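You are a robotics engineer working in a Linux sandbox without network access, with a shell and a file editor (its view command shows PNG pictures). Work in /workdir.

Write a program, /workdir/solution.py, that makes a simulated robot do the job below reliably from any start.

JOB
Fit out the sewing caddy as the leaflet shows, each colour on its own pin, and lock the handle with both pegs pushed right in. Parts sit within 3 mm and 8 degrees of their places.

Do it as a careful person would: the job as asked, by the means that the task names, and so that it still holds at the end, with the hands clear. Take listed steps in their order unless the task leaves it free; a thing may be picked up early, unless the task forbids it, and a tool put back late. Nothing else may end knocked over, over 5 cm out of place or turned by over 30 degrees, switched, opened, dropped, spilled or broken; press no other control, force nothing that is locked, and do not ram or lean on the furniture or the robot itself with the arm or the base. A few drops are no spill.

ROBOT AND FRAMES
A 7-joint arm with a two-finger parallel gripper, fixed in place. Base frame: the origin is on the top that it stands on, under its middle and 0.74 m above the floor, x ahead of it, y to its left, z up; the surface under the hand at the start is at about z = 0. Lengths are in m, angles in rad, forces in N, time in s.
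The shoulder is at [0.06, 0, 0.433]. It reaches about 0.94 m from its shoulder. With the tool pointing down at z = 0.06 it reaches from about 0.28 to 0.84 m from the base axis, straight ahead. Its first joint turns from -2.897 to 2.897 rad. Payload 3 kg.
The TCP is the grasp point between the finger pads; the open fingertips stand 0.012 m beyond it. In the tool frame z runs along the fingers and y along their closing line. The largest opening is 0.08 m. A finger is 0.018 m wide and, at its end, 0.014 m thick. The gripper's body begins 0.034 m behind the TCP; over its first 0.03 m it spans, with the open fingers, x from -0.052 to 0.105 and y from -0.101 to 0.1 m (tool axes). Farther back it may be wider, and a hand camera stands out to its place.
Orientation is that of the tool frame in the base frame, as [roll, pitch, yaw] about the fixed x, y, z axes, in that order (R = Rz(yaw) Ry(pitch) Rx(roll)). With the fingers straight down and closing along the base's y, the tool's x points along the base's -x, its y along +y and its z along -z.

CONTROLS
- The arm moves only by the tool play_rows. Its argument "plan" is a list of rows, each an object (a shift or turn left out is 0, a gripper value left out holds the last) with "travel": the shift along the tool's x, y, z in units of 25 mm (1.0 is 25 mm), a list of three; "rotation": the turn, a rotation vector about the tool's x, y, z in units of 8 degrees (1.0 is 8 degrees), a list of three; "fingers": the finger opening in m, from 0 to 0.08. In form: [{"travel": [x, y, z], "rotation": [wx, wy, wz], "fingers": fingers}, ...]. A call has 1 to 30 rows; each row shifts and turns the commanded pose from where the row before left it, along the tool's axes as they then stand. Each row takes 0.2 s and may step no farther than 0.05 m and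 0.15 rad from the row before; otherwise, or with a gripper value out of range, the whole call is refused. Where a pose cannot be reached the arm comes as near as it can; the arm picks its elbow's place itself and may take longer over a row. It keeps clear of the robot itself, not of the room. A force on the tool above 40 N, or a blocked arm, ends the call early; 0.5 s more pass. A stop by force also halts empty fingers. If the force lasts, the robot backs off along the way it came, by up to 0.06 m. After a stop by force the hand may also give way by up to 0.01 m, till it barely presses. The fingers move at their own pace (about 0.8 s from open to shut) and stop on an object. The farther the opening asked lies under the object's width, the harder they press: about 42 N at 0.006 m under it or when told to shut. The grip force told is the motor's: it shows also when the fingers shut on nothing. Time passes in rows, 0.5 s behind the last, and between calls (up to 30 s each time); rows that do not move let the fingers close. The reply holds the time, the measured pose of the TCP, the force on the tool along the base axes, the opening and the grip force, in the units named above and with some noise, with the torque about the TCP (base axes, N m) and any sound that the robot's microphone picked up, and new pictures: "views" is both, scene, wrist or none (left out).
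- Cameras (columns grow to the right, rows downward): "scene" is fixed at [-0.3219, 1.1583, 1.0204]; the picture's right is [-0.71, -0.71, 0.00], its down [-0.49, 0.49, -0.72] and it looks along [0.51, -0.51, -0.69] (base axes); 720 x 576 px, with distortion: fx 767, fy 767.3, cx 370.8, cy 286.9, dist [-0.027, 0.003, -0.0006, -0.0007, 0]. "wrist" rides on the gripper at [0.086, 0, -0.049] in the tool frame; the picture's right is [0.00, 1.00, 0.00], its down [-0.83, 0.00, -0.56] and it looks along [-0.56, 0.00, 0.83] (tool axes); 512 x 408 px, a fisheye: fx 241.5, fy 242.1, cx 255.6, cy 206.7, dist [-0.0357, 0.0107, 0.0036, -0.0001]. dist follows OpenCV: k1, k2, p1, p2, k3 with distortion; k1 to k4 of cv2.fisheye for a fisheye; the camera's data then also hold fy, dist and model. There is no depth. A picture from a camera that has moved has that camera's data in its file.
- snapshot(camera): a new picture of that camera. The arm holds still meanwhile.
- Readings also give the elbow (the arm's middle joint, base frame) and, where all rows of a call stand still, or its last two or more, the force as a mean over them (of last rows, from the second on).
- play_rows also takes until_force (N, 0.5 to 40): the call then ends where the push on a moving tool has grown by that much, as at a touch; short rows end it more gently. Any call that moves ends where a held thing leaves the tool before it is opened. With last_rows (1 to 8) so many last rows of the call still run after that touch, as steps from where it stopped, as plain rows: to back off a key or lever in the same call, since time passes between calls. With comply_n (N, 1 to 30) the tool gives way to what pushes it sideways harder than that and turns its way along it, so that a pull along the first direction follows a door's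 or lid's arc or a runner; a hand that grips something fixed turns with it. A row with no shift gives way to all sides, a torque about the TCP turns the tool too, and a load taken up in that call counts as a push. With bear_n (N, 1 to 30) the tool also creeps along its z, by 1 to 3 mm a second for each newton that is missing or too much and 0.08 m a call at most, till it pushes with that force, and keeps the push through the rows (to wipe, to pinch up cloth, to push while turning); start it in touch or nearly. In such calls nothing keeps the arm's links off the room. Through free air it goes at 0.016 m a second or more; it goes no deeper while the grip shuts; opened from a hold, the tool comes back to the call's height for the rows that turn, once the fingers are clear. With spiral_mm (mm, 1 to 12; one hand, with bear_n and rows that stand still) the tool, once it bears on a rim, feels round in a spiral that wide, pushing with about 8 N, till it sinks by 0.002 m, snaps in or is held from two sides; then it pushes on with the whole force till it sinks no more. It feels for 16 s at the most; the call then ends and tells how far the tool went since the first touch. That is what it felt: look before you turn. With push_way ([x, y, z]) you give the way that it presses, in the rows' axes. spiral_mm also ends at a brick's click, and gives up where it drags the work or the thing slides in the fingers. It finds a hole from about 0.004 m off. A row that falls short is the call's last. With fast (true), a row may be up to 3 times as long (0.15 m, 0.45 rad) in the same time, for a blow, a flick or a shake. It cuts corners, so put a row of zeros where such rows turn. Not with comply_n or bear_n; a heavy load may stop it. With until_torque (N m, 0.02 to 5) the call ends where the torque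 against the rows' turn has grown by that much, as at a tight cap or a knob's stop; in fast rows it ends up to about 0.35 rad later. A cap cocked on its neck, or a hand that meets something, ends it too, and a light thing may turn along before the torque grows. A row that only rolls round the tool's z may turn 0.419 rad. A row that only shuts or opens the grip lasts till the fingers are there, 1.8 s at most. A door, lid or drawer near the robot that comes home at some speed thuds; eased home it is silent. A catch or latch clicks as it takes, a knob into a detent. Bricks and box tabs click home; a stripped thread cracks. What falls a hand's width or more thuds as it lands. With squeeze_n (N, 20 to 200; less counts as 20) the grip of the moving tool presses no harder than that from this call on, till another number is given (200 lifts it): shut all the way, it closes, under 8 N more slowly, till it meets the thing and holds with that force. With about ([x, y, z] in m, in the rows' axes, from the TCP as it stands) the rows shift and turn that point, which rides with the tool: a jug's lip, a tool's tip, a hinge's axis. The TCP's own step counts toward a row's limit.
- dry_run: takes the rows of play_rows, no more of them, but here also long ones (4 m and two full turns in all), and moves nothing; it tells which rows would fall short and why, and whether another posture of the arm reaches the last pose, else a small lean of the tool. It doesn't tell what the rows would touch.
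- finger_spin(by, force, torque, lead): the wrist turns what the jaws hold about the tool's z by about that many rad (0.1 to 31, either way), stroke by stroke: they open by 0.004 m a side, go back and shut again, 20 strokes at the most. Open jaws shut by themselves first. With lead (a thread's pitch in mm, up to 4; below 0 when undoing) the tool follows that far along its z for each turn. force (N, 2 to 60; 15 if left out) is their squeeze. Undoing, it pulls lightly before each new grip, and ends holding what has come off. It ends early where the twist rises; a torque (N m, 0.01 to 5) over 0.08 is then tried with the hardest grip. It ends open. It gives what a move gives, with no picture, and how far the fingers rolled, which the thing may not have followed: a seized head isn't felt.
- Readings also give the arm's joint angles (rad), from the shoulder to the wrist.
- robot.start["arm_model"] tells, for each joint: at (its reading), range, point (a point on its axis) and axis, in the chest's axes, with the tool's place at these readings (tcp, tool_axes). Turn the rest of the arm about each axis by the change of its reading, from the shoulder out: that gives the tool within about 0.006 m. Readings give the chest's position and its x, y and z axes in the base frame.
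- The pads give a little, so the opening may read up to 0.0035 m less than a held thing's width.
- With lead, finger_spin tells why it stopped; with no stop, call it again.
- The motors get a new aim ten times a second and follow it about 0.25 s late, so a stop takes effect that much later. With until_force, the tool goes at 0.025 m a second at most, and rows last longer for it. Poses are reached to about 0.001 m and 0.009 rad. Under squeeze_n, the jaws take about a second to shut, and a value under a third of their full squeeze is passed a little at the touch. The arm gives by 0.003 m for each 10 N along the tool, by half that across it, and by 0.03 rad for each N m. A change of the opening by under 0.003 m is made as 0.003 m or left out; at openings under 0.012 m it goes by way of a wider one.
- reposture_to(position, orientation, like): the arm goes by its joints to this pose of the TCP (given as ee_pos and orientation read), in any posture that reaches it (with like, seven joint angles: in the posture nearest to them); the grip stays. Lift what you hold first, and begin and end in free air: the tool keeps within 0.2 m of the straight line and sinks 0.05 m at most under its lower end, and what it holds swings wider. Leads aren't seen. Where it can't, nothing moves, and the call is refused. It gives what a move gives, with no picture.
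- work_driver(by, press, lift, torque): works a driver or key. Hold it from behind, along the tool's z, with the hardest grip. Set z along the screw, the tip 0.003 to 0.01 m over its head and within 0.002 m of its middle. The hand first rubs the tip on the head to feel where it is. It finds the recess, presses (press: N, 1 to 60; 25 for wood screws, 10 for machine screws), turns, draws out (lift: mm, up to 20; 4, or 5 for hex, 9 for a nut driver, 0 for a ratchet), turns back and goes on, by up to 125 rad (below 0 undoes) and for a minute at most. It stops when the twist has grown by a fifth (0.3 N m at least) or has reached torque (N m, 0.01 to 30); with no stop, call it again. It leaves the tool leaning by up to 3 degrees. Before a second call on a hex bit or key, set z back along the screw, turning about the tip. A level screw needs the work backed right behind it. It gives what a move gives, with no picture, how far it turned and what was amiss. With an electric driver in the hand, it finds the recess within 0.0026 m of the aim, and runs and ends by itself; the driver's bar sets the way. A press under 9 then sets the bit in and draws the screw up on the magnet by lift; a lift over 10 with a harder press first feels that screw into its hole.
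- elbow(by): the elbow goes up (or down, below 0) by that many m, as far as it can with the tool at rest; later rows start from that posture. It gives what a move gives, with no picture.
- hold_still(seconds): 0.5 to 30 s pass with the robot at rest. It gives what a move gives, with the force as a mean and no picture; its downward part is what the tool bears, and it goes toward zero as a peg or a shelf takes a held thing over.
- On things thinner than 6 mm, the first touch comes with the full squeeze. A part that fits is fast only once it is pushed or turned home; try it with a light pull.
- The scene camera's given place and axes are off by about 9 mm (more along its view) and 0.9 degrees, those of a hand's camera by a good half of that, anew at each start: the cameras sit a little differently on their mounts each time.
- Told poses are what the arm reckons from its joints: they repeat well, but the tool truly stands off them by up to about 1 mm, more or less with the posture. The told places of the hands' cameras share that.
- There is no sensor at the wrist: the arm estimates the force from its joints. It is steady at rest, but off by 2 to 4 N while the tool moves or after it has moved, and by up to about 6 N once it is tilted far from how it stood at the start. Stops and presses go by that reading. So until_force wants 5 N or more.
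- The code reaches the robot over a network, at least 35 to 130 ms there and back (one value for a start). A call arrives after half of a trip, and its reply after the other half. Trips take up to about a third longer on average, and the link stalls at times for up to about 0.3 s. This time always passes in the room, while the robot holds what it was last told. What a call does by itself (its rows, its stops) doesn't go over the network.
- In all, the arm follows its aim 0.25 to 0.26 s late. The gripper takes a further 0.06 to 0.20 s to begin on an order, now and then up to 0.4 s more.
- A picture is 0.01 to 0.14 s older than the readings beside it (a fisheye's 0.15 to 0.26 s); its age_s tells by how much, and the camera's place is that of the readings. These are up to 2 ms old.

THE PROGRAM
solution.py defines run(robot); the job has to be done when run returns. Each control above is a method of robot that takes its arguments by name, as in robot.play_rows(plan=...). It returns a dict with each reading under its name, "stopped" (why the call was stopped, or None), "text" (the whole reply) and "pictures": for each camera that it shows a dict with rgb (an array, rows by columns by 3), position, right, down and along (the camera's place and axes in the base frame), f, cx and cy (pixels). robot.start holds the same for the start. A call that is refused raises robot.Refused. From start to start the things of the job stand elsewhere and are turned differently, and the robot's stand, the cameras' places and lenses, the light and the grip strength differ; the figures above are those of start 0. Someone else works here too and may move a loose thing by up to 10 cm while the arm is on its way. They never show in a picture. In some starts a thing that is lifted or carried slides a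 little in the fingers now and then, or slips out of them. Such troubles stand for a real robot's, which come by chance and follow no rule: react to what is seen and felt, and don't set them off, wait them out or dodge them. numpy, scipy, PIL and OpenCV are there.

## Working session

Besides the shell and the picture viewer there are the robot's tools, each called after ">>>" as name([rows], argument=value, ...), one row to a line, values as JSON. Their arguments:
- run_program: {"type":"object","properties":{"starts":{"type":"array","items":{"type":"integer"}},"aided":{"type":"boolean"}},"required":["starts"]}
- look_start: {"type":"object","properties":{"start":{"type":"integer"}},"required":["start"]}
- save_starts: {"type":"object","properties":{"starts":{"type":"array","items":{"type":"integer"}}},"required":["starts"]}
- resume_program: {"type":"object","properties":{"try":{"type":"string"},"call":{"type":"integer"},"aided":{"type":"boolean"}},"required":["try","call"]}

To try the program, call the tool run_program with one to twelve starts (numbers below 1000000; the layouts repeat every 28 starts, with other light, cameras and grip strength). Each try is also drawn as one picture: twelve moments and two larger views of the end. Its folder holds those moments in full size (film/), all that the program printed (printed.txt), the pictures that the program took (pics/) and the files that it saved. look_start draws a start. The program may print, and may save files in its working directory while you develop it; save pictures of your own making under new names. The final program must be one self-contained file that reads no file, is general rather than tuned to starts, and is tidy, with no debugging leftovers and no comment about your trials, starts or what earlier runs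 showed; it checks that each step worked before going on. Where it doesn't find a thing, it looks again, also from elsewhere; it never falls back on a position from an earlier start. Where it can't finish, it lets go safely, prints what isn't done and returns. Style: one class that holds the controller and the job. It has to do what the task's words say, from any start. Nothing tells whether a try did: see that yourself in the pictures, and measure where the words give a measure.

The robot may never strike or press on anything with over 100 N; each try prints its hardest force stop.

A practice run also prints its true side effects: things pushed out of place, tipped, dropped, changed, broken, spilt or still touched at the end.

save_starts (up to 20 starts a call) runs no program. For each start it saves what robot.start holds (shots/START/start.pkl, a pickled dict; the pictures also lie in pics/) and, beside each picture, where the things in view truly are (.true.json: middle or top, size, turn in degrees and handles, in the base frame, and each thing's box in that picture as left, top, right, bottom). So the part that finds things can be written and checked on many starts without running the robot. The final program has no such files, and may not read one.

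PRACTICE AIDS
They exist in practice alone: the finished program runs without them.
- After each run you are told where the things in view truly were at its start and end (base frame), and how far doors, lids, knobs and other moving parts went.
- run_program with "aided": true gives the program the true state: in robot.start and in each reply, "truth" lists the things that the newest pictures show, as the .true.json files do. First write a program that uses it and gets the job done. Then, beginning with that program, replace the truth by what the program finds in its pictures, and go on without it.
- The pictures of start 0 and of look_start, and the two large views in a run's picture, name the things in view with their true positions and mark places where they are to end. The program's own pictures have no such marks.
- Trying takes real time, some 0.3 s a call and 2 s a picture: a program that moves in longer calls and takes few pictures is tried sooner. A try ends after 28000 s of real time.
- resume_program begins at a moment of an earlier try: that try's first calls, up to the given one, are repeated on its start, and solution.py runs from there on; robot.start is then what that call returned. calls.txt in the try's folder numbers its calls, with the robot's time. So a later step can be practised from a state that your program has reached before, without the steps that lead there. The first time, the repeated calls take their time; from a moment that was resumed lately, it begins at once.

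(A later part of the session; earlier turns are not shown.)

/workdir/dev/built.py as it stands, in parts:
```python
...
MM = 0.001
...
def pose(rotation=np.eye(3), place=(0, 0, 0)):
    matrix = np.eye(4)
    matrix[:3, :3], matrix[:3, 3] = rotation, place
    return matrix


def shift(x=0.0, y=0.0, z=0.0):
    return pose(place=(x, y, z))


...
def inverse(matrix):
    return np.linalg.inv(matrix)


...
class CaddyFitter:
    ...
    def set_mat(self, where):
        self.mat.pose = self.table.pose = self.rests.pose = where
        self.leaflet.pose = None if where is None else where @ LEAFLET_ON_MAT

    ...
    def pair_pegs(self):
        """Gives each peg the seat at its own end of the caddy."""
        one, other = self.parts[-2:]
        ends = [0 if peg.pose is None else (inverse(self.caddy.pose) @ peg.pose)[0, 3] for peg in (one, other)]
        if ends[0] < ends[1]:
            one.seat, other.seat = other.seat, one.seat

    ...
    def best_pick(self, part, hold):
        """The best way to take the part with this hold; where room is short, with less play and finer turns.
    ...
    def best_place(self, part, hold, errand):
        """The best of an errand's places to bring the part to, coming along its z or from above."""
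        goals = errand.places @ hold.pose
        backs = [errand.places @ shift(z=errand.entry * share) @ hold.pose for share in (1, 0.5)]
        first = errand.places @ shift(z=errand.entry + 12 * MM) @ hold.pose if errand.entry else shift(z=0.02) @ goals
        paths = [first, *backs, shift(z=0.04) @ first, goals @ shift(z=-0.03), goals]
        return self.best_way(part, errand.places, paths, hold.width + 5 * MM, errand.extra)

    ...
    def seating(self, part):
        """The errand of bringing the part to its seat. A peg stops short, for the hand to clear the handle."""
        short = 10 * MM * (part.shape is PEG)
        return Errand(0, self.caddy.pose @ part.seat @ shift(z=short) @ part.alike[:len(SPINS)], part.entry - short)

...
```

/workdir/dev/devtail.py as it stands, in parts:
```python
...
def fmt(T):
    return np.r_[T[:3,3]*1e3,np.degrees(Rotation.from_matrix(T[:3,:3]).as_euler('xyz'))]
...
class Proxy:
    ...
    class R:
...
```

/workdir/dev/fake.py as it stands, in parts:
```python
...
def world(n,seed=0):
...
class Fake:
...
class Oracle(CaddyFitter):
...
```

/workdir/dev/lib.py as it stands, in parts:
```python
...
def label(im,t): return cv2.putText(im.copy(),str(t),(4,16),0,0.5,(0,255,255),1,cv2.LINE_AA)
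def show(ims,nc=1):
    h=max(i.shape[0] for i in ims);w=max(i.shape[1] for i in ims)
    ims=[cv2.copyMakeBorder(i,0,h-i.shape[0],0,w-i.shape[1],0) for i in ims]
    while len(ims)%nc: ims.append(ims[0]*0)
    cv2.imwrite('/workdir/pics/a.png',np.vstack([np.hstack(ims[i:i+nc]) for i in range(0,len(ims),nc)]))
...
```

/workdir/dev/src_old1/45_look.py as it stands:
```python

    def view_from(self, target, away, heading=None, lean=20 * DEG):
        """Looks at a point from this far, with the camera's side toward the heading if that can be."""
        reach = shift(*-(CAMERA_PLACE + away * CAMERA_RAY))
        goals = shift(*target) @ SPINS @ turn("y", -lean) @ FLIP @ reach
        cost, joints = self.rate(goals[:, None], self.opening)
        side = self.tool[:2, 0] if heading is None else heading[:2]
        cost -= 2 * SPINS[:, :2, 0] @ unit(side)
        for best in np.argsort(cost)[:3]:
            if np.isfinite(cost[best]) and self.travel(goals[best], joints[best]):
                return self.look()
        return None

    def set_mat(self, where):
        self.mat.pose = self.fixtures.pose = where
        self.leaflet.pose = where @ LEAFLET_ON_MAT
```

```bash
cd /workdir/dev; cat src/42_find.py src/45_look.py
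```

```text
    # ------------------------------------------------------------ finding

    def colour_match(self, item, view, offsets):
        """How well a thing's faces show their colours, less what shows of its own colour around it."""
        camera, where, shape = self.camera(view), self.placed(item, view), item.shape
        eye, middle = camera[:3, 3], apply(where, shape.middle)
        rays = unit(apply(along(middle - eye, middle), DISC * shape.radius) - eye)
        depth, faces = cast(shape, where, eye, rays)
        spots = eye + rays * np.where(faces < 0, norm(middle - eye), depth)[:, None]
        seen = self.in_sight(spots, view)
        spots, faces, rays = spots[seen], faces[seen], rays[seen]
        if shape is THIMBLE:
            dull = mirrored(shape, where, spots, faces, rays)[:, 2] < 0
            faces[dull & (np.array(shape.colours)[faces] == "shine")] = -1
        tones = sample(view.tones, project(view.lens, camera, spots + offsets[:, None]))
        colours = np.array([COLOURS[name] for name in shape.colours])
        inside = likeness(tones[:, faces >= 0], colours[faces[faces >= 0]]).sum(1)
        beside = likeness(tones[:, faces < 0], np.array(COLOURS[item.mark[0]])).sum(1) if item.mark else 0
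        return inside / ((faces >= 0).sum() + beside + 1)

    def agreement(self, item, views, offsets=np.zeros((1, 3)), by_edges=0.5):
        """How well the views show the thing, from 0 to 1, with its pose shifted by each of the offsets."""
        edge, colour, count = np.zeros(len(offsets)), np.zeros(len(offsets)), 0
        for view in views:
            points, tangents = self.edges(item, view, max(2.5, 60 * item.shape.radius))
            if len(points) > 4:
                camera = self.camera(view)
                ahead, pixels = (project(view.lens, camera, points + step * tangents) for step in (1e-5, 0))
                dx, dy = unit(ahead - pixels).T
                grain = sample(view.grain, project(view.lens, camera, points + offsets[:, None]))
                edge += (grain * np.c_[dx * dx - dy * dy, 2 * dx * dy]).sum((1, 2))
                colour += self.colour_match(item, view, offsets) * len(points)
                count += len(points)
        return np.maximum(edge, 0) ** by_edges * colour ** (1 - by_edges) / (count + 6 * len(views))

    def best_of(self, item, views, guesses, offsets, keep=3, by_edges=0.5):
        """Tries the guesses, each shifted by all the offsets, and gives the best poses."""
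        tried = []
        for item.pose in guesses:
            scores = self.agreement(item, views, offsets, by_edges)
            tried.append((scores.max(), shift(*offsets[scores.argmax()]) @ item.pose))
        return [where for _, where in sorted(tried, key=lambda pair: -pair[0])[:keep]]

    def polish(self, item, views, guesses, freedom):
        """Fits the thing from each guess and keeps the best; gives its agreement."""
        fitted = []
        for item.pose in guesses:
            self.refine([(item, freedom)], views, (5, 4, 3, 2))
            fitted.append((self.agreement(item, views)[0], item.pose))
        score, item.pose = max(fitted, key=lambda pair: pair[0])
        return score

    def ground_plan(self, views, heights):
        """Level grids round the robot, and a function that tells how the views agree on a colour there."""
        grid = np.stack(np.meshgrid(*GROUND, heights, indexing="ij"), -1)
        points, sightings, voters = grid.reshape(-1, 3), [], np.full(grid.size // 3, 0.5)
        within = self.mat.pose is None or distance(WORKPLACE, self.mat.pose, points) < 0
        for view in views:
            camera = self.camera(view)
            near = np.flatnonzero(within & (norm(points - camera[:3, 3], axis=1) < (0.55 if view.on_hand else 3)))
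            near = near[self.in_sight(points[near], view)]
            sightings.append((near, sample(view.tones, project(view.lens, camera, points[near]))))
            voters[near] += 1

        def votes(colour):
            total = np.zeros(len(points))
            for seen, tones in sightings:
                total[seen] += likeness(tones, np.array(COLOURS[colour]))
            return (total / voters).reshape(grid.shape[:3]).max(2)

        return grid[:, :, 0] * (1, 1, 0), votes

    @staticmethod
    def best_oblong(grid, evidence, half):
        """The level pose at which an oblong of this half length and width covers most of the evidence."""
        ticks = np.arange(-round(norm(half) / CELL), round(norm(half) / CELL) + 1) * CELL
        window, fits = np.dstack(np.meshgrid(ticks, ticks, indexing="ij")), []
        for spin in (turn("z", angle) for angle in np.arange(0, 180, 1.5) * DEG):
            sums = cv2.filter2D(evidence, -1, (np.abs(window @ spin[:2, :2]) < half).all(2).astype(float))
            fits.append((sums.max(), shift(*grid.reshape(-1, 3)[sums.argmax()]) @ spin))
        return max(fits, key=lambda fit: fit[0])[1]

    def find_oblong(self, views, colour, half, height):
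        """The two poses, a half turn apart, of the oblong that is most of this colour and least of the table's."""
        grid, votes = self.ground_plan(views, [height])
        return self.best_oblong(grid, votes(colour) - 0.7 * votes("table") - 0.05, half) @ HALF_TURNS

    def find_mat(self, views):
        """Finds the mat and, by the leaflet on it, which way it faces; gives the lesser agreement."""
        self.set_mat(None)
        fits = []
        for where in self.find_oblong(views, "mat", MAT.boxes[1, 1, :2], MAT_TOP * MM):
            self.set_mat(where)
            fits.append((min(self.agreement(item, views, by_edges=0)[0] for item in (self.mat, self.leaflet)), where))
        score, where = max(fits, key=lambda fit: fit[0])
        self.set_mat(where)
        return score

    def set_mat(self, where):
        self.mat.pose = self.table.pose = self.rests.pose = where
        self.leaflet.pose = None if where is None else where @ LEAFLET_ON_MAT

    def find_caddy(self, views):
        """Finds the caddy afresh, the same way round as before if it is known; tells whether it shows."""
        last, self.caddy.pose = self.caddy.pose, None
        self.follow_caddy()
        places = self.find_oblong(views, "felt", CADDY.boxes[0, 1, :2], (MAT_TOP + FLOOR) * MM)
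        guesses = [shift(z=7.5 * MM) @ place @ turn("z", k * DEG) for place in places for k in (-3, 0, 3)
                   if last is None or gap(place, last)[1] < 90 * DEG]
        guesses = self.best_of(self.caddy, views, guesses, 3 * SQUARE)
        score = self.polish(self.caddy, views, guesses, slack(5, 3, 2, 3))
        if score < SEEN:
            self.caddy.pose = last
        self.follow_caddy()
        return score >= SEEN

    def follow_caddy(self):
        for part in self.parts:
            if part.fitted is not None:
                part.pose = None if self.caddy.pose is None else self.caddy.pose @ part.fitted

    def find_pads(self, views):
        """Sets the hand's camera roughly, so that the dark pads show where they should."""
        ticks = np.arange(-15, 15.1, 1.5) * MM
        offsets, contrast = np.array(list(product(ticks, repeat=3))), 0
        for view in views:
            points = pad_edges(view.opening)[0] - offsets[:, None]
            outer, inner = (sample(view.tones[..., 2], project(view.lens, self.mount, points + side * PAD_NORMALS))
                            for side in SIDES)
            contrast = contrast + (outer - inner).mean(1)
        self.mount = shift(*offsets[contrast.argmax()]) @ self.mount
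        self.refine([], views, (3, 2), calibrate=True)

    def ground(self, points):
        """How high the table, the mat, its rests or the caddy are at these points."""
        eye = points.mean(0) + 3 * UP
        rays = unit(points - eye)
        return eye[2] + rays[:, 2] * np.min([cast(item.shape, item.pose, eye, rays)[0]
                                             for item in (self.table, self.mat, self.rests, self.caddy)], 0)

    def rested(self, part, axis, place):
        """The pose of a small part with its axis that way, its mark over the place and its foot on the ground."""
        where = along(axis, place - part.mark[1] * MM * axis)
        return shift(z=self.ground(place[None])[0] - apply(where, part.points)[:, 2].min()) @ where

    def vacant(self, places, heights):
        """Which places have no known part, nor the leaflet or the robot's stand, at any of these heights."""
        columns = np.array([places + height * UP for height in heights])
        return np.all([distance(other.shape, other.pose, columns, 0.01).min(0) > 4 * MM for other in self.obstacles()
                       if other.name not in ("table", "mat", "rests", "caddy")], 0)

    def on_mat(self, points):
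        return distance(MAT, self.mat.pose, points * (1, 1, 0) + 7 * MM * UP) < 0

    def over_caddy(self, points):
        return (np.abs(apply(inverse(self.caddy.pose), points)[..., :2]) < CADDY.boxes[0, 1, :2]).all(-1)

    def blobs(self, part, grid, votes):
        """The places where a small part's colour shows most as a patch of its size, clear of known things."""
        votes, size = cv2.GaussianBlur(votes(part.mark[0]), (0, 0), 0.7), round(part.shape.radius / CELL) + 1
        ring = cv2.circle(np.zeros((2 * size + 1,) * 2, np.uint8), (size, size), size, 1)
        votes, places = (votes - 0.85 * cv2.dilate(votes, ring)).ravel(), grid.reshape(-1, 3)
        votes *= self.vacant(places, np.arange(0.012, 0.1, 0.015)) * (1 - 0.6 * self.over_caddy(places))
        for _ in range(5):
            best = votes.argmax()
            yield places[best], votes[best]
            votes[norm(places - places[best], axis=1) < 18 * MM] = 0

    def fit_small(self, part, views, place):
        """Fits a small part in any attitude that it could keep at this place; gives its agreement."""
        rough = [self.rested(part, axis, place) for axis in [UP, *SPINS[::3, :3, 0]]]
        mark = part.mark[1] * MM * UP
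        place = apply(self.best_of(part, views, rough, 6 * SQUARE, keep=1, by_edges=0.2)[0], mark)
        level = np.ptp(self.ground(place + part.shape.radius * SPINS[:, :3, 0])) < 2 * MM
        guesses = [self.rested(part, axis, place) for axis in ATTITUDES[:2 + len(SPINS) if level else None]]
        fits = []
        for guess in self.best_of(part, views, guesses, 2.5 * CUBE, keep=4):
            score, axis = self.polish(part, views, [guess], LOOSE), part.pose[:3, 2]
            if abs(axis[2]) > np.cos((30 if level else 6) * DEG):
                upright = self.rested(part, UP * np.sign(axis[2]), apply(part.pose, mark))
                score = self.polish(part, views, [upright], RESTING)
            elif abs(axis[2]) > 0.25:
                score *= 0.6 if level else 0.9
            if distance(CADDY, self.caddy.pose, apply(part.pose, part.points)).min() < -3 * MM:
                score *= 0.5
            if part.shape is PEG and self.over_caddy(part.pose[:3, 3]):
                score *= 0.6
            where, part.pose = part.pose, None
            fits.append((score * self.vacant(apply(where, [mark]), [0])[0], where))
        score, part.pose = max(fits, key=lambda fit: fit[0])
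        return score

    def find_small(self, part, views, plan):
        """Tries the part's last place, then the likeliest patches of its colour; gives the best agreement."""
        fits, places = [], list(self.blobs(part, *plan))
        if part.last is not None:
            places.insert(0, (apply(part.last, part.mark[1] * MM * UP) * (1, 1, 0), max(places[0][1], 0.01)))
        for place, strength in places:
            if fits and (fits[-1][0] > SURE or strength < 0.25 * fits[0][2]):
                break
            fits.append((self.fit_small(part, views, place), part.pose, strength))
        score, part.pose, _ = max(fits, key=lambda fit: fit[0] * max(fit[2], 0) ** 0.2)
        return score

    def find_long(self, part, views):
        """Finds a divider or the handle where it last was or, at first, in its rest; failing that, anywhere."""
        def fit(guess, freedom):
            guesses = [guess @ turn("z", k * DEG) for k in (-4, -2, 0, 2, 4)]
            guesses = self.best_of(part, views, guesses, 2.5 * SQUARE, keep=2)
            return self.polish(part, views, guesses, freedom), part.pose

        fits = [fit(self.mat.pose @ part.rest if part.last is None else part.last, slack(2, 0.5, 1, 2))]
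        if fits[0][0] < SURE:
            part.pose = None
            top = MAT_TOP * MM + part.points[:, 2].max() - 5 * MM
            grid, votes = self.ground_plan(views, [top])
            evidence = votes(part.shape.colours[0]) * self.vacant(grid, [top]) * self.on_mat(grid)
            ridges = evidence - cv2.GaussianBlur(evidence, (0, 0), 2.5)
            where = self.best_oblong(grid, ridges, (part.points[:, 0].max(), 5 * MM))
            fits.append(fit(shift(z=MAT_TOP * MM) @ where, slack(4, 1, 1, 3)))
        score, part.pose = max(fits, key=lambda pair: pair[0])
        return score

    def fit_seated(self, part, views):
        """Fits a part as being in its seat at any depth, a divider also with one end up; gives its agreement."""
        seat = self.caddy.pose @ part.seat
        axis, tips = seat[:3, 2], np.linspace(-0.5, 0.5, 9) * part.entry / part.points[:, 0].max()
        guesses = [seat @ shift(z=4 * MM) @ turn("y", tip) for tip in (tips if "divider" in part.name else [0])]
        guesses = self.best_of(part, views, guesses, np.arange(-4, part.entry / MM)[:, None] * MM * axis, keep=2)
        return self.polish(part, views, guesses, np.r_[0.4 * MM + 3 * MM * np.abs(axis), [2 * DEG] * 3])

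    def find_parts(self, parts, views):
        """Finds these parts in the views; those that don't show are left without a pose."""
        for part in parts:
            part.pose = None
        plan = self.ground_plan(views, np.array([12, 25, 45, 70]) * MM)
        for part in sorted(parts, key=lambda part: -part.shape.radius):
            fits = [(self.find_small(part, views, plan) if part.mark else self.find_long(part, views), part.pose)]
            if part.last is not None and gap(part.last, self.caddy.pose @ part.seat)[0] < part.entry + 0.03:
                fits.append((1.2 * self.fit_seated(part, views), part.pose))
            score, where = max(fits, key=lambda fit: fit[0])
            part.sure = score > SURE and abs(where[2, 2]) > 0.99 and part.shape is not THIMBLE
            part.pose, part.last = (where, where) if score > SEEN else (None, part.last)

    def track(self, item, views, ways, freedom):
        """Refits a thing that may have slid a little along these ways; gives its agreement."""
        offsets = np.array(list(product(range(-7, 8), repeat=len(ways)))) @ ways * 1.5 * MM
        scores = self.agreement(item, views, offsets @ views[0].tool[:3, :3].T if item.held else offsets)
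        slid = shift(*offsets[scores.argmax()]) @ item.pose
        score = self.polish(item, views, [item.pose], freedom)
        stayed = item.pose
        if gap(slid, stayed)[0] > 1.5 * MM and (better := self.polish(item, views, [slid], freedom)) > 1.12 * score:
            return better
        item.pose = stayed
        return score

    # ------------------------------------------------------------ looking round

    def look_at(self, target, away, side, slope):
        """A list of one picture of a level frame's origin, from that side; empty if the hand can't get there."""
        ray = (target @ turn("z", side * DEG) @ turn("y", slope * DEG))[:3, 2]
        goals = along(-ray, target[:3, 3] + away * ray) @ SPINS @ inverse(GAZE)
        cost, joints = self.rate(goals[:, None], self.opening)
        cost += 0.15 * np.abs(joints - self.joints).max(1)
        for best in np.argsort(cost)[:3]:
            if np.isfinite(cost[best]) and self.reach(goals[best], joints[best]):
                return [self.look()]
        return []

    def look_round(self, point, away):
        target = pose(self.mat.pose[:3, :3], point)
        return [view for side in (-45, 45, 135, 225)
                for view in self.look_at(target, away, side, 30) or self.look_at(target, away + 0.03, side, 10)]

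    def tour(self):
        """Pictures of the whole workplace; the fingers' changing gap helps to place the camera."""
        views = []
        for ((x, y), away, side, slope), opening in zip(TOUR, TOUR_OPENINGS):
            if abs(opening - self.opening) > 5 * MM:
                self.grip(opening)
            views += self.look_at(self.mat.pose @ shift(x * MM, y * MM, 0.02), away * MM, side, slope)
        require(len(views) > 3, "the hand cannot get round the mat")
        return views

    def locate_mat(self):
        """Finds the mat in the scene's picture, with the arm moved aside if need be."""
        picture = self.robot.start["pictures"]["scene"]
        for aside in (0.25, -0.25, 0, None):
            self.tints.clear()
            if self.find_mat([self.view_of(picture, on_hand=False)]) > 0.12:
                return
            self.set_mat(None)
            require(aside is not None, "the mat is not to be seen")
            goal = shift(*HUB) @ shift(0, aside, 0.4) @ turn("y", np.pi)
            self.travel(goal, self.postures(goal[None])[0][0])
            picture = self.robot.snapshot(camera="scene")["pictures"]["scene"]

    def survey(self):
        """Finds the mat, the caddy and the parts, and learns how the hand's camera sits."""
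        self.locate_mat()
        for part in self.parts:
            part.pose = None if part.mark else self.mat.pose @ part.rest
        views = self.tour()
        self.find_pads(views)
        require(self.find_mat(views) > 0.12, "the mat is not to be seen from the hand")
        guesses = [self.mat.pose @ turn("z", k * DEG) for k in (-1, 0, 1)]
        self.polish(self.mat, views, self.best_of(self.mat, views, guesses, 3 * SQUARE, keep=1), slack(5, 0.3, 0.1, 1))
        self.set_mat(self.mat.pose)
        require(self.find_caddy(views), "the caddy is not to be seen")
        self.refine([(self.caddy, slack(3, 2, 2, 1))], views, (4, 3, 2, 1.5), calibrate=True)
        self.find_parts(self.parts, views)
        self.pair_pegs()
        return True

    def pair_pegs(self):
        """Gives each peg the seat at its own end of the caddy."""
        one, other = self.parts[-2:]
        ends = [0 if peg.pose is None else (inverse(self.caddy.pose) @ peg.pose)[0, 3] for peg in (one, other)]
        if ends[0] < ends[1]:
            one.seat, other.seat = other.seat, one.seat

    def lose(self, part, why):
        part.last, part.pose, part.sure = part.pose, None, False
        raise RuntimeError(f"the {part.name} {why}")

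    def search(self, part):
        """Looks closely round a part's last place, then more widely, then all over."""
        self.grip(0.08)
        if part.last is not None:
            target = apply(part.last, part.shape.middle) * (1, 1, 0) + 0.02 * UP
            away = part.shape.radius + (0.2 if part.pose is None else 0.14)
            self.find_parts([part], self.look_round(target, away))
        if part.pose is None:
            self.find_parts([part], self.tour())
        require(part.pose is not None, f"the {part.name} is not to be seen")

    def check_caddy(self, views):
        """Refits the caddy, or finds it anew if it has been moved."""
        last = self.caddy.pose
        if self.track(self.caddy, views, np.eye(3)[:2], STEADY) < SEEN:
            self.caddy.pose = last
            self.move(shift(z=0.06) @ self.aim)
            self.find_caddy(self.look_round(last[:3, 3], 0.33))
            raise RuntimeError("the caddy was not where it had been")
        self.follow_caddy()
```

```bash
cd /workdir/dev; cat src/40_fit.py; cat fp.py fake.py t69.py
```

```text
    # ------------------------------------------------------------ seeing

    def view_of(self, picture, on_hand=True):
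        """Prepares a picture. For the hand's camera, its told place and the tool's reading are averaged."""
        light = cv2.GaussianBlur((picture["rgb"].astype(np.float32) / 255) ** GAMMA, (0, 0), 0.6)
        tool = blend(self.tool, told_camera(picture) @ inverse(self.told_mount), 0.5) if on_hand else self.tool
        tones = tones_of(light)
        if on_hand not in self.tints:
            self.tints[on_hand] = mat_tone(tones)
        return SimpleNamespace(
            lens=picture, light=light, tones=tones - self.tints[on_hand], grain=grain_of(light), on_hand=on_hand,
            tool=tool, opening=self.opening, nudge=np.zeros(6),
            slack=slack(0.2, 0.2, 0.07, 0.07) if on_hand else slack(10, 15, 1, 1))

    def look(self):
        """A picture of the hand's camera, taken at rest."""
        self.lead([self.aim] * 2, views="wrist")
        return self.view_of(self.reply["pictures"]["wrist"])

    def camera(self, view):
        return (view.tool @ self.mount if view.on_hand else told_camera(view.lens)) @ twist(view.nudge)

    @staticmethod
    def placed(item, view):
        return view.tool @ item.pose if item.held else item.pose

    def in_sight(self, points, view):
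        """Which points lie in the picture and behind no known thing."""
        camera, lens = self.camera(view), view.lens
        pixels, eye = project(lens, camera, points), camera[:3, 3]
        seen = ((pixels > 4) & (pixels < np.array(view.light.shape[1::-1]) - 5)).all(1)
        if view.on_hand:
            seen &= norm(pixels - (lens["cx"], lens["cy"]), axis=1) < 1.01 * lens["f"]
        screens = [(other.shape, self.placed(other, view)) for other in self.things
                   if other.pose is not None and other is not self.table and other is not self.rests]
        for shape, where in screens + [(BODY, view.tool), (fingers(view.opening), view.tool)]:
            rays = points[seen] - eye
            seen[seen] = cast(shape, where, eye, unit(rays))[0] > norm(rays, axis=1) - 1.5 * MM
        return seen

    def edges(self, item, view, spacing=3.5):
        """The visible points and directions of a thing's outline, about `spacing` pixels apart."""
        where, eye = self.placed(item, view), self.camera(view)[:3, 3]
        away = max(norm(apply(where, item.shape.middle) - eye), 1.2 * item.shape.radius)
        points, tangents = outline(item.shape, where, eye, spacing * away / view.lens["f"])
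        points = apply(where, points)
        seen = self.in_sight(points, view)
        return points[seen], tangents[seen] @ where[:3, :3].T

    def match(self, view, camera, points, tangents, reach):
        """Finds the best edge within `reach` pixels across each outline point.

        Gives how far it is, how that changes as the point moves, and how much it is to be trusted.
        """
        pixels = project(view.lens, camera, points)
        spans = (project(view.lens, camera, points[:, None] + 1e-6 * np.eye(3)) - pixels[:, None]) / 1e-6
        ways = unit((spans * tangents[..., None]).sum(1))
        normals = ways[:, ::-1] * (1, -1)
        ticks = np.arange(-reach - 1, reach + 1.01, 0.5)
        lines = pixels[:, None] + ticks[:, None] * normals[:, None]
        profile = sum(sample(view.light, lines + side * ways[:, None]) for side in (-1.2, 0, 1.2)) / 3
        profile /= (profile.mean((1, 2), keepdims=True) + 0.003) ** 0.7
        slope = norm(profile[:, 2:] - profile[:, :-2], axis=2)
        before, peak, after = slope[:, :-2], slope[:, 1:-1], slope[:, 2:]
        merit = peak * (peak >= before) * (peak > after) * np.exp(-2 * (ticks[2:-2] / reach) ** 2)
        best = np.arange(len(points)), merit.argmax(1)
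        between = 0.25 * (before - after)[best] / ((before - 2 * peak + after)[best] - 1e-9)
        offsets = ticks[2:-2][best[1]] + np.clip(between, -0.5, 0.5)
        trust = np.clip((peak[best] - 0.04) / 0.16, 0, 1) * (merit[best] > 0) / (1 + (4 * offsets / reach) ** 2)
        return offsets, (spans * normals[:, None]).sum(2), trust

    def refine(self, slacks, views, reaches=(4, 3, 2, 1.5), calibrate=False):
        """Fits things, given as pairs with their slack, to the edges in the views.

        With `calibrate`, the place of the hand's camera is fitted too, helped by the finger pads.
        """
        sigma = np.concatenate([given for _, given in slacks] + [view.slack for view in views]
                               + [slack(6, 8, 0.7, 0.7) if calibrate else FIXED])
        moved = np.array([np.zeros(6) for _ in slacks] + [view.nudge for view in views] + [np.zeros(6)])
        for reach in reaches:
            normal, pull = np.diag(sigma ** -2), -moved.ravel() / sigma ** 2
            pivots = [pose(place=apply(item.pose, item.shape.middle)) for item, _ in slacks]
            for j, view in enumerate(views, len(slacks)):
                marks = [(*self.edges(item, view), i, item.held) for i, (item, _) in enumerate(slacks)]
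                if calibrate and view.on_hand:
                    points, tangents = pad_edges(view.opening)
                    marks.append((apply(view.tool, points), tangents @ view.tool[:3, :3].T, None, True))
                for points, tangents, i, held in marks:
                    camera = view.tool @ self.mount if held and view.on_hand else self.camera(view)
                    offsets, slopes, trust = self.match(view, camera, points, tangents, reach)
                    jacobian = np.zeros((len(points), len(moved), 6))
                    if i is not None:
                        jacobian[:, i] = levers(view.tool @ pivots[i] if held else pivots[i], points, slopes)
                    jacobian[:, j] = -levers(camera, points, slopes) * (not held)
                    jacobian[:, -1] = -levers(camera, points, slopes) * view.on_hand
                    jacobian = jacobian.reshape(-1, len(sigma))
                    normal += jacobian.T @ (jacobian * trust[:, None])
                    pull += jacobian.T @ (trust * offsets)
            steps = np.linalg.solve(normal, pull).reshape(-1, 6)
            moved += steps
            for (item, _), pivot, step in zip(slacks, pivots, steps):
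                item.pose = pivot @ twist(step) @ inverse(pivot) @ item.pose
            for view, nudge in zip(views, moved[len(slacks):]):
                view.nudge = nudge.copy()
            self.mount = self.mount @ twist(steps[-1])

"""pegs only: python fp.py "layouts" """
from fake import *
def only(F):
    F.persist(F.survey)
    for p in F.parts[:-2]:p.fitted=p.seat;p.pose=F.caddy.pose@p.seat
    try:F.fit_out(F.parts)
    except RuntimeError as e:print('GIVE UP',e)
Oracle.run=only
if __name__=='__main__':
    for n in eval(sys.argv[1]):sim(n,0,True)
"""kinematic stand-in with oracle vision, to test planning: python fake.py "starts" [seed] [-v]"""
from lib import *
class Refused(Exception):pass
def world(n,seed=0):
    F,T,st=shot(n);M=mat_from_truth(T);rng=np.random.default_rng(seed*1000+n);W={}
    c=[t for t in T if t['name']=='sewing caddy'][0];C=caddy_truth(T)
    for t in T:
        if t['name']=='sewing caddy':continue
        ks=[k for k,p in enumerate(F.parts) if p.name==NAMES[t['name']] and k not in W];k=ks[0]
        if t['name']=='cross divider':k=1 if apply(inverse(M),t['centre'])[0]>-.245 else 2
        p=F.parts[k];y=t['yaw']*DEG
        if t['name']=='locking peg':R=along((np.cos(y),np.sin(y),0.155 if t['centre'][2]<.024 else -0.0),(0,0,0))
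        elif t['tilt']>3:R=turn('z',y+np.pi/2*(1 if seed%2 else -1) if t['tilt']>60 and seed<2 else rng.uniform(0,6.3))@turn('y',t['tilt']*DEG)
        else:R=turn('z',y)
        W[k]=shift(*t['centre'])@R@shift(*-p.shape.middle)
        if t['name']=='locking peg':W[k]=shift(z=0.001)@W[k]
    T2=shot(int(rng.integers(28)))[1];M2=mat_from_truth(T2);t=[t for t in T2 if 'peg' in t['name']][0]
    c=apply(inverse(M2),t['centre'])*(-1,1,1);y=np.pi-(t['yaw']*DEG-np.arctan2(M2[1,0],M2[0,0]))
    if c[2]<.024:c[1]-=0.02*(c[1]<-.23)
    W[15]=M@shift(*c)@along((np.cos(y),np.sin(y),0.155*(c[2]<.024)),(0,0,.001))@shift(*-PEG.middle)
    if os.path.exists(f'/workdir/dev/worlds/{n}.pkl'):
        _,P=pickle.load(open(f'/workdir/dev/worlds/{n}.pkl','rb'))
        for k,p in enumerate(F.parts):
            if P[k] is not None and p.mark and (k>13 or abs(W[k][2,2])<.99 and gap(shift(*apply(M@P[k],p.shape.middle)),shift(*apply(W[k],p.shape.middle)))[0]<.015):W[k]=M@P[k]
    return st,M,C,W
class Fake:
    Refused=Refused
    def __init__(s,st):
        s.start=st;s.K=offline(st);s.T=s.K.tool;s.j=s.K.joints;s.w=st['width'];s.t=0;s.n=0;s.looks=0;s.hits={}
    def reply(s):
        j,m=s.K.postures(s.T[None],s.j[None]);s.j=j[0];s.n+=1
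        r={'orientation':list(Rotation.from_matrix(s.T[:3,:3]).as_euler('xyz')),'ee_pos':list(s.T[:3,3]),'joint angles':list(s.j),'width':s.w,'stopped':None,'time':s.t,'wrist_force':[0,0,0],'gripper_force':0,'pictures':{}}
        if m[0]<0:r['out of reach']=1;s.hits['reach '+s.F.doing]=0
        return r
    def clash(s):
        F=s.F
        for nm,pts in (('palm',F.palm_points),('tips',skin(fingers(s.w),5*MM)),*[('load',apply(p.pose,p.points)) for p in F.in_hand()]):
            for o in F.obstacles():
                if nm=='tips' and o is F.active:continue
                if nm=='load' and (o in (F.caddy,F.rests,F.mat,F.table) or o.name in('long divider','handle') and 'insert' in F.doing):continue
                d=distance(o.shape,o.pose,apply(s.T,pts),.01).min()
                if d<-.0005:k='%s:%s/%s'%(F.doing,nm,o.name);s.hits[k]=min(s.hits.get(k,0),round(float(d)*1e3,1))
    def play_rows(s,plan,views=None,until_force=None):
        assert 1<=len(plan)<=30
        for k,r in enumerate(plan):
            t=np.array(r.get('travel',[0,0,0]))*.025;w=np.array(r.get('rotation',[0,0,0]))*8*DEG;assert norm(t)<=.05 and norm(w)<=.15
            s.T=s.T@twist(np.r_[t,w]);s.t+=.2
            if 'fingers' in r:s.w=r['fingers'] if r['fingers']>0 else s.F.width*(s.F.doing.endswith('take'));s.t+=.8
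            if k%3==0 or k==len(plan)-1:s.clash()
        s.t+=.5;return s.reply()
    def reposture_to(s,position,orientation,like):
        s.T=pose(Rotation.from_euler('xyz',orientation).as_matrix(),position);s.j=np.array(like);s.t+=2.5;return s.reply()
class Oracle(CaddyFitter):
    doing='survey';active=None;verbose=False
    def look(F):F.lead([F.aim]*2);F.robot.looks+=1;return None
    def survey(F):
        _,M,C,W=F.world;F.set_mat(M)
        for p in F.parts:p.pose=None if p.mark else M@p.rest
        F.notes.append('tour %d'%len(F.tour()));F.caddy.pose=C
        for k,p in enumerate(F.parts):p.pose=p.last=W[k];p.sure=abs(p.pose[2,2])>.99 and p.shape is not THIMBLE and p.shape is not PEG
        F.pair_pegs();return True
    def find_parts(F,parts,views):
        for p in parts:
            if len(views)<3:F.notes.append('%s %d views'%(p.name,len(views)))
            if p.pose is None:p.pose=p.last
    def track(F,*a):return .6
    def check_caddy(F,*a):pass
    def check_seat(F,p):F.look()
    def fit_seated(F,*a):return .6
    def press(F,p):
        F.doing=p.name+' press';CaddyFitter.press(F,p);p.pose=F.caddy.pose@p.seat
    def take(F,p,plan):
        F.active=p;F.doing=p.name+' take';F.width=plan.hold.width;rest=plan.cost-plan.hold.cost-plan.pick.cost-plan.errand.cost
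        if F.verbose or plan.cost>7:F.notes.append('%s %.0f+%.1f(t%.0f)+%.1f+e%.0f'%(p.name,plan.hold.cost,plan.pick.cost,tilt_of(plan.pick.first),rest,plan.errand.cost))
        CaddyFitter.take(F,p,plan)
    def insert(F,p):
        F.doing=p.name+' insert';CaddyFitter.insert(F,p)
    def set_down(F,p,*places):
        F.doing=p.name+' down';CaddyFitter.set_down(F,p,*places);a=slant(p.pose[:3,2])
        F.notes.append('DOWN %s t%.0f'%((apply(inverse(F.mat.pose)@p.pose,p.shape.middle)[:2]*1e3).round().astype(int),a/DEG))
        if a>95*DEG:p.pose=p.last=F.rested(p,unit(p.pose[:3,2]*(1,1,0)),apply(p.pose,(0,0,p.mark[1]*MM)))
        if 1*DEG<a<35*DEG:p.pose=p.last=F.rested(p,UP,apply(p.pose,(0,0,p.mark[1]*MM)))
    def recover(F):
        F.fails=getattr(F,'fails',0)+1
        if F.fails==1:pickle.dump((F.mat.pose,F.tool,F.joints,F.opening,[(t.pose,t.held) for t in F.things],getattr(F,'goal',None)),open('/tmp/fail%d.pkl'%F.n,'wb'))
        if F.fails>2:raise KeyboardInterrupt
        CaddyFitter.recover(F)
    def travel(F,*a):F.goal=a;CaddyFitter.travel(F,*a)
def failed(n):
    F=shot(n)[0];M,F.tool,F.joints,F.opening,W,goal=pickle.load(open('/tmp/fail%d.pkl'%n,'rb'));F.set_mat(M)
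    for t,(p,h) in zip(F.things,W):t.pose,t.held=p,h
    return F,goal
def sim(n,seed=0,verbose=False):
    w=world(n,seed);R=Fake(w[0]);F=Oracle(R);R.F=F;F.world=w;F.n=n;F.notes=[];F.verbose=verbose;t0=time.time()
    import io,contextlib;out=io.StringIO()
    with contextlib.redirect_stdout(out):
        try:F.run()
        except KeyboardInterrupt:pass
        except Exception:print(traceback.format_exc()[-600:])
    lines=out.getvalue().strip().split('\n');lines=list(dict.fromkeys(lines))
    print(n,'fitted',sum(p.fitted is not None for p in F.parts),'calls',R.n,'looks',R.looks,'t %.0f'%R.t,'cpu %.0f'%(time.time()-t0),'|','; '.join(n for n in F.notes if n!='tour 10')[:600],'|',R.hits or '','|',' / '.join(lines)[:700],flush=True)
    return F
if __name__=='__main__':
    for n in eval(sys.argv[1]):sim(n,int(sys.argv[2]) if len(sys.argv)>2 else 0,'-v' in sys.argv)
from fake import *
import warnings;warnings.simplefilter('ignore')
def top(F,extra=()):
    im=np.full((620,820,3),255,np.uint8);I=inverse(F.mat.pose)
    for o in [F.mat,F.rests,F.leaflet,F.caddy,*F.parts,F.things[5],*extra]:
        if o.pose is None:continue
        P=apply(I@o.pose,skin(o.shape,.002 if o.shape.radius<.05 else .006))*1e3;P=P[np.argsort(P[:,2])]
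        for x,y,z in P:
            if z<200 and (o is not F.mat or abs(x)>350 or abs(y)>250):cv2.circle(im,(int(x+400),int(120-y)),1,(int(z*1.2)%256,100,255-int(max(z,0)*1.2)%256),-1)
    j=apply(I,F.pivots[0])*1e3;cv2.circle(im,(int(j[0]+400),int(120-j[1])),245,(0,0,0),1)
    return im
if __name__=='__main__':
    ims=[]
    for n in (12,20,7):
        F,goal=failed(n);ims.append(label(top(F),n))
        print(n,fmt(inverse(F.mat.pose)@F.caddy.pose),[fmt(inverse(F.mat.pose)@p.pose)[:3] for p in F.parts[-2:]])
        if n==12:
            for p in F.parts[-2:]:
                e=F.seating(p);print('seat',fmt(e.places[0]))
                for h in p.holds[:33:2]:
                    G=e.places@h.pose;t=tilt_cost(G)
                    if t.min()<5:print('  ',fmt(h.pose).round(),'%.1f'%F.best_place(p,h,e).cost,why(F,G[t.argmin()],.023,p)[:130])
    show(ims,2)
```

```bash
cd /workdir/dev; ls /workdir/shots/12 /workdir/shots/12/pics; python - <<'E'
from lib import *
ims=[]
for n in (12,20,7):
    import glob
    f=sorted(glob.glob(f'/workdir/shots/{n}/pics/*scene.png'))[0]
    im=cv2.imread(f)[...,::-1].copy();ims.append(label(im,n))
show(ims,2)
E
```

```text
/workdir/shots/12:
pics
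start.pkl

/workdir/shots/12/pics:
000_scene.json
000_scene.png
000_scene.true.json
000_wrist.json
000_wrist.png
000_wrist.true.json
```

View /workdir/pics/a.png

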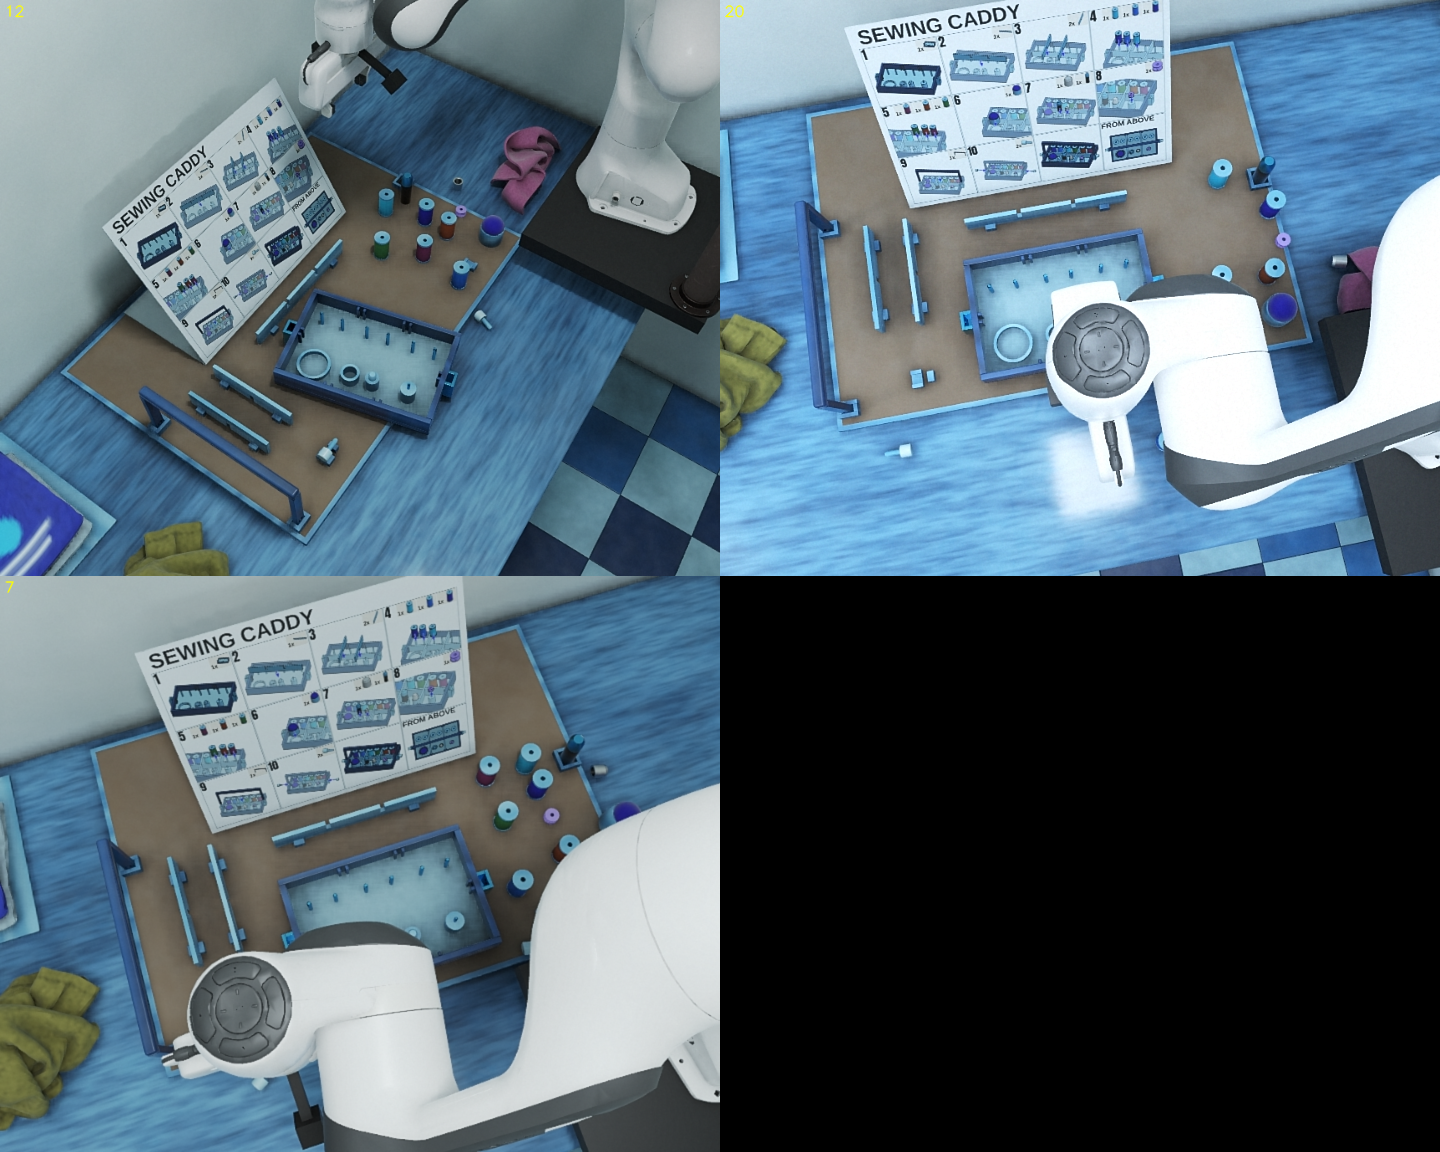

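```bash
cd /workdir/dev; cat > t71.py <<'E'
from fake import *
import warnings;warnings.simplefilter('ignore')
def setup(n):
    w=world(n,0);R=Fake(w[0]);F=Oracle(R);R.F=F;F.world=w;F.n=n;F.notes=[]
    _,M,C,W=w;F.set_mat(M);F.caddy.pose=C
    for k,p in enumerate(F.parts):p.pose=p.last=W[k]
    F.pair_pegs();return F
def least(F,p,f):
    best=np.inf
    for h in p.holds:
        if h.cost<best:best=min(best,h.cost+f(h).cost)
    return best
if __name__=='__main__':
  for n in eval(sys.argv[1]):
    F=setup(n);C=F.caddy.pose;print(n,fmt(inverse(F.mat.pose)@C),[fmt(inverse(F.mat.pose)@p.pose)[:3] for p in F.parts[-2:]])
    print('  at start pick',['%.1f'%least(F,p,lambda h:F.best_pick(p,h)) for p in F.parts[-2:]],flush=True)
    for d in [(0,0),(40,0),(-40,0),(0,40),(0,-40),(-30,30),(30,30),(30,-30),(-30,-30)]:
        F.caddy.pose=C@shift(d[0]*MM,d[1]*MM);t0=time.time()
        for p in F.parts[:-2]:p.pose=F.caddy.pose@p.seat
        print('  ',d,'pick',['%.1f'%least(F,p,lambda h:F.best_pick(p,h)) for p in F.parts[-2:]],'seat',['%.1f'%least(F,p,lambda h:F.best_place(p,h,F.seating(p))) for p in F.parts[-2:]],'%.0fs'%(time.time()-t0),flush=True)
E
export OMP_NUM_THREADS=1; (timeout 570 python t71.py "[12]" > /tmp/a12.txt 2>&1 &) ; timeout 570 python t71.py "[20,7]"; cat /tmp/a12.txt
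```

```text
20 [   0.  -139.5    9.     0.     0.     0. ] [array([ 202.15, -197.58,   17.6 ]), array([-297.43, -299.67,    8.5 ])]
  at start pick ['10.2', '1.3']
   (0, 0) pick ['inf', '1.3'] seat ['1.1', '1.1'] 19s
   (40, 0) pick ['inf', '1.3'] seat ['1.1', '1.1'] 19s
   (-40, 0) pick ['7.5', '1.3'] seat ['1.1', '1.4'] 19s
   (0, 40) pick ['9.4', '1.3'] seat ['1.1', '1.5'] 20s
   (0, -40) pick ['inf', '1.3'] seat ['1.1', '1.1'] 20s
   (-30, 30) pick ['6.4', '1.3'] seat ['1.1', '1.6'] 21s
   (30, 30) pick ['inf', '1.3'] seat ['1.1', '1.1'] 20s
   (30, -30) pick ['inf', '1.3'] seat ['1.1', '1.1'] 21s
   (-30, -30) pick ['7.3', '1.3'] seat ['1.1', '1.1'] 19s
7 [   0.  -139.5    9.     0.     0.     0. ] [array([ 205.67, -252.55,   19.78]), array([-211.28, -288.65,    9.06])]
  at start pick ['inf', '1.2']
   (0, 0) pick ['inf', '1.2'] seat ['1.1', '1.1'] 19s
   (40, 0) pick ['inf', '1.2'] seat ['1.1', '1.1'] 20s
   (-40, 0) pick ['inf', '1.2'] seat ['1.1', '1.1'] 18s
   (0, 40) pick ['inf', '1.2'] seat ['1.1', '1.1'] 19s
   (0, -40) pick ['inf', '1.2'] seat ['1.7', '1.1'] 21s
   (-30, 30) pick ['inf', '1.2'] seat ['1.1', '1.1'] 19s
   (30, 30) pick ['inf', '1.2'] seat ['1.1', '1.1'] 18s
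   (30, -30) pick ['inf', '1.2'] seat ['1.7', '1.1'] 22s
   (-30, -30) pick ['inf', '1.4'] seat ['1.4', '1.1'] 19s
12 [ -55.  -167.5    9.     0.     0.   -76. ] [array([ 133.07, -305.72,   11.02]), array([-201.19, -204.39,   28.6 ])]
  at start pick ['9.2', '2.5']
   (0, 0) pick ['9.2', '2.3'] seat ['1.1', 'inf'] 22s
   (40, 0) pick ['9.2', '2.3'] seat ['1.1', '1.1'] 20s
   (-40, 0) pick ['4.1', '2.3'] seat ['1.1', 'inf'] 21s
   (0, 40) pick ['inf', '2.3'] seat ['1.1', '5.5'] 22s
   (0, -40) pick ['3.1', '2.3'] seat ['1.1', '2.9'] 25s
   (-30, 30) pick ['5.9', '2.3'] seat ['1.1', 'inf'] 20s
   (30, 30) pick ['inf', '2.3'] seat ['1.1', '2.1'] 22s
   (30, -30) pick ['3.8', '2.3'] seat ['1.1', '1.1'] 23s
   (-30, -30) pick ['3.1', '2.3'] seat ['1.1', 'inf'] 23s
```

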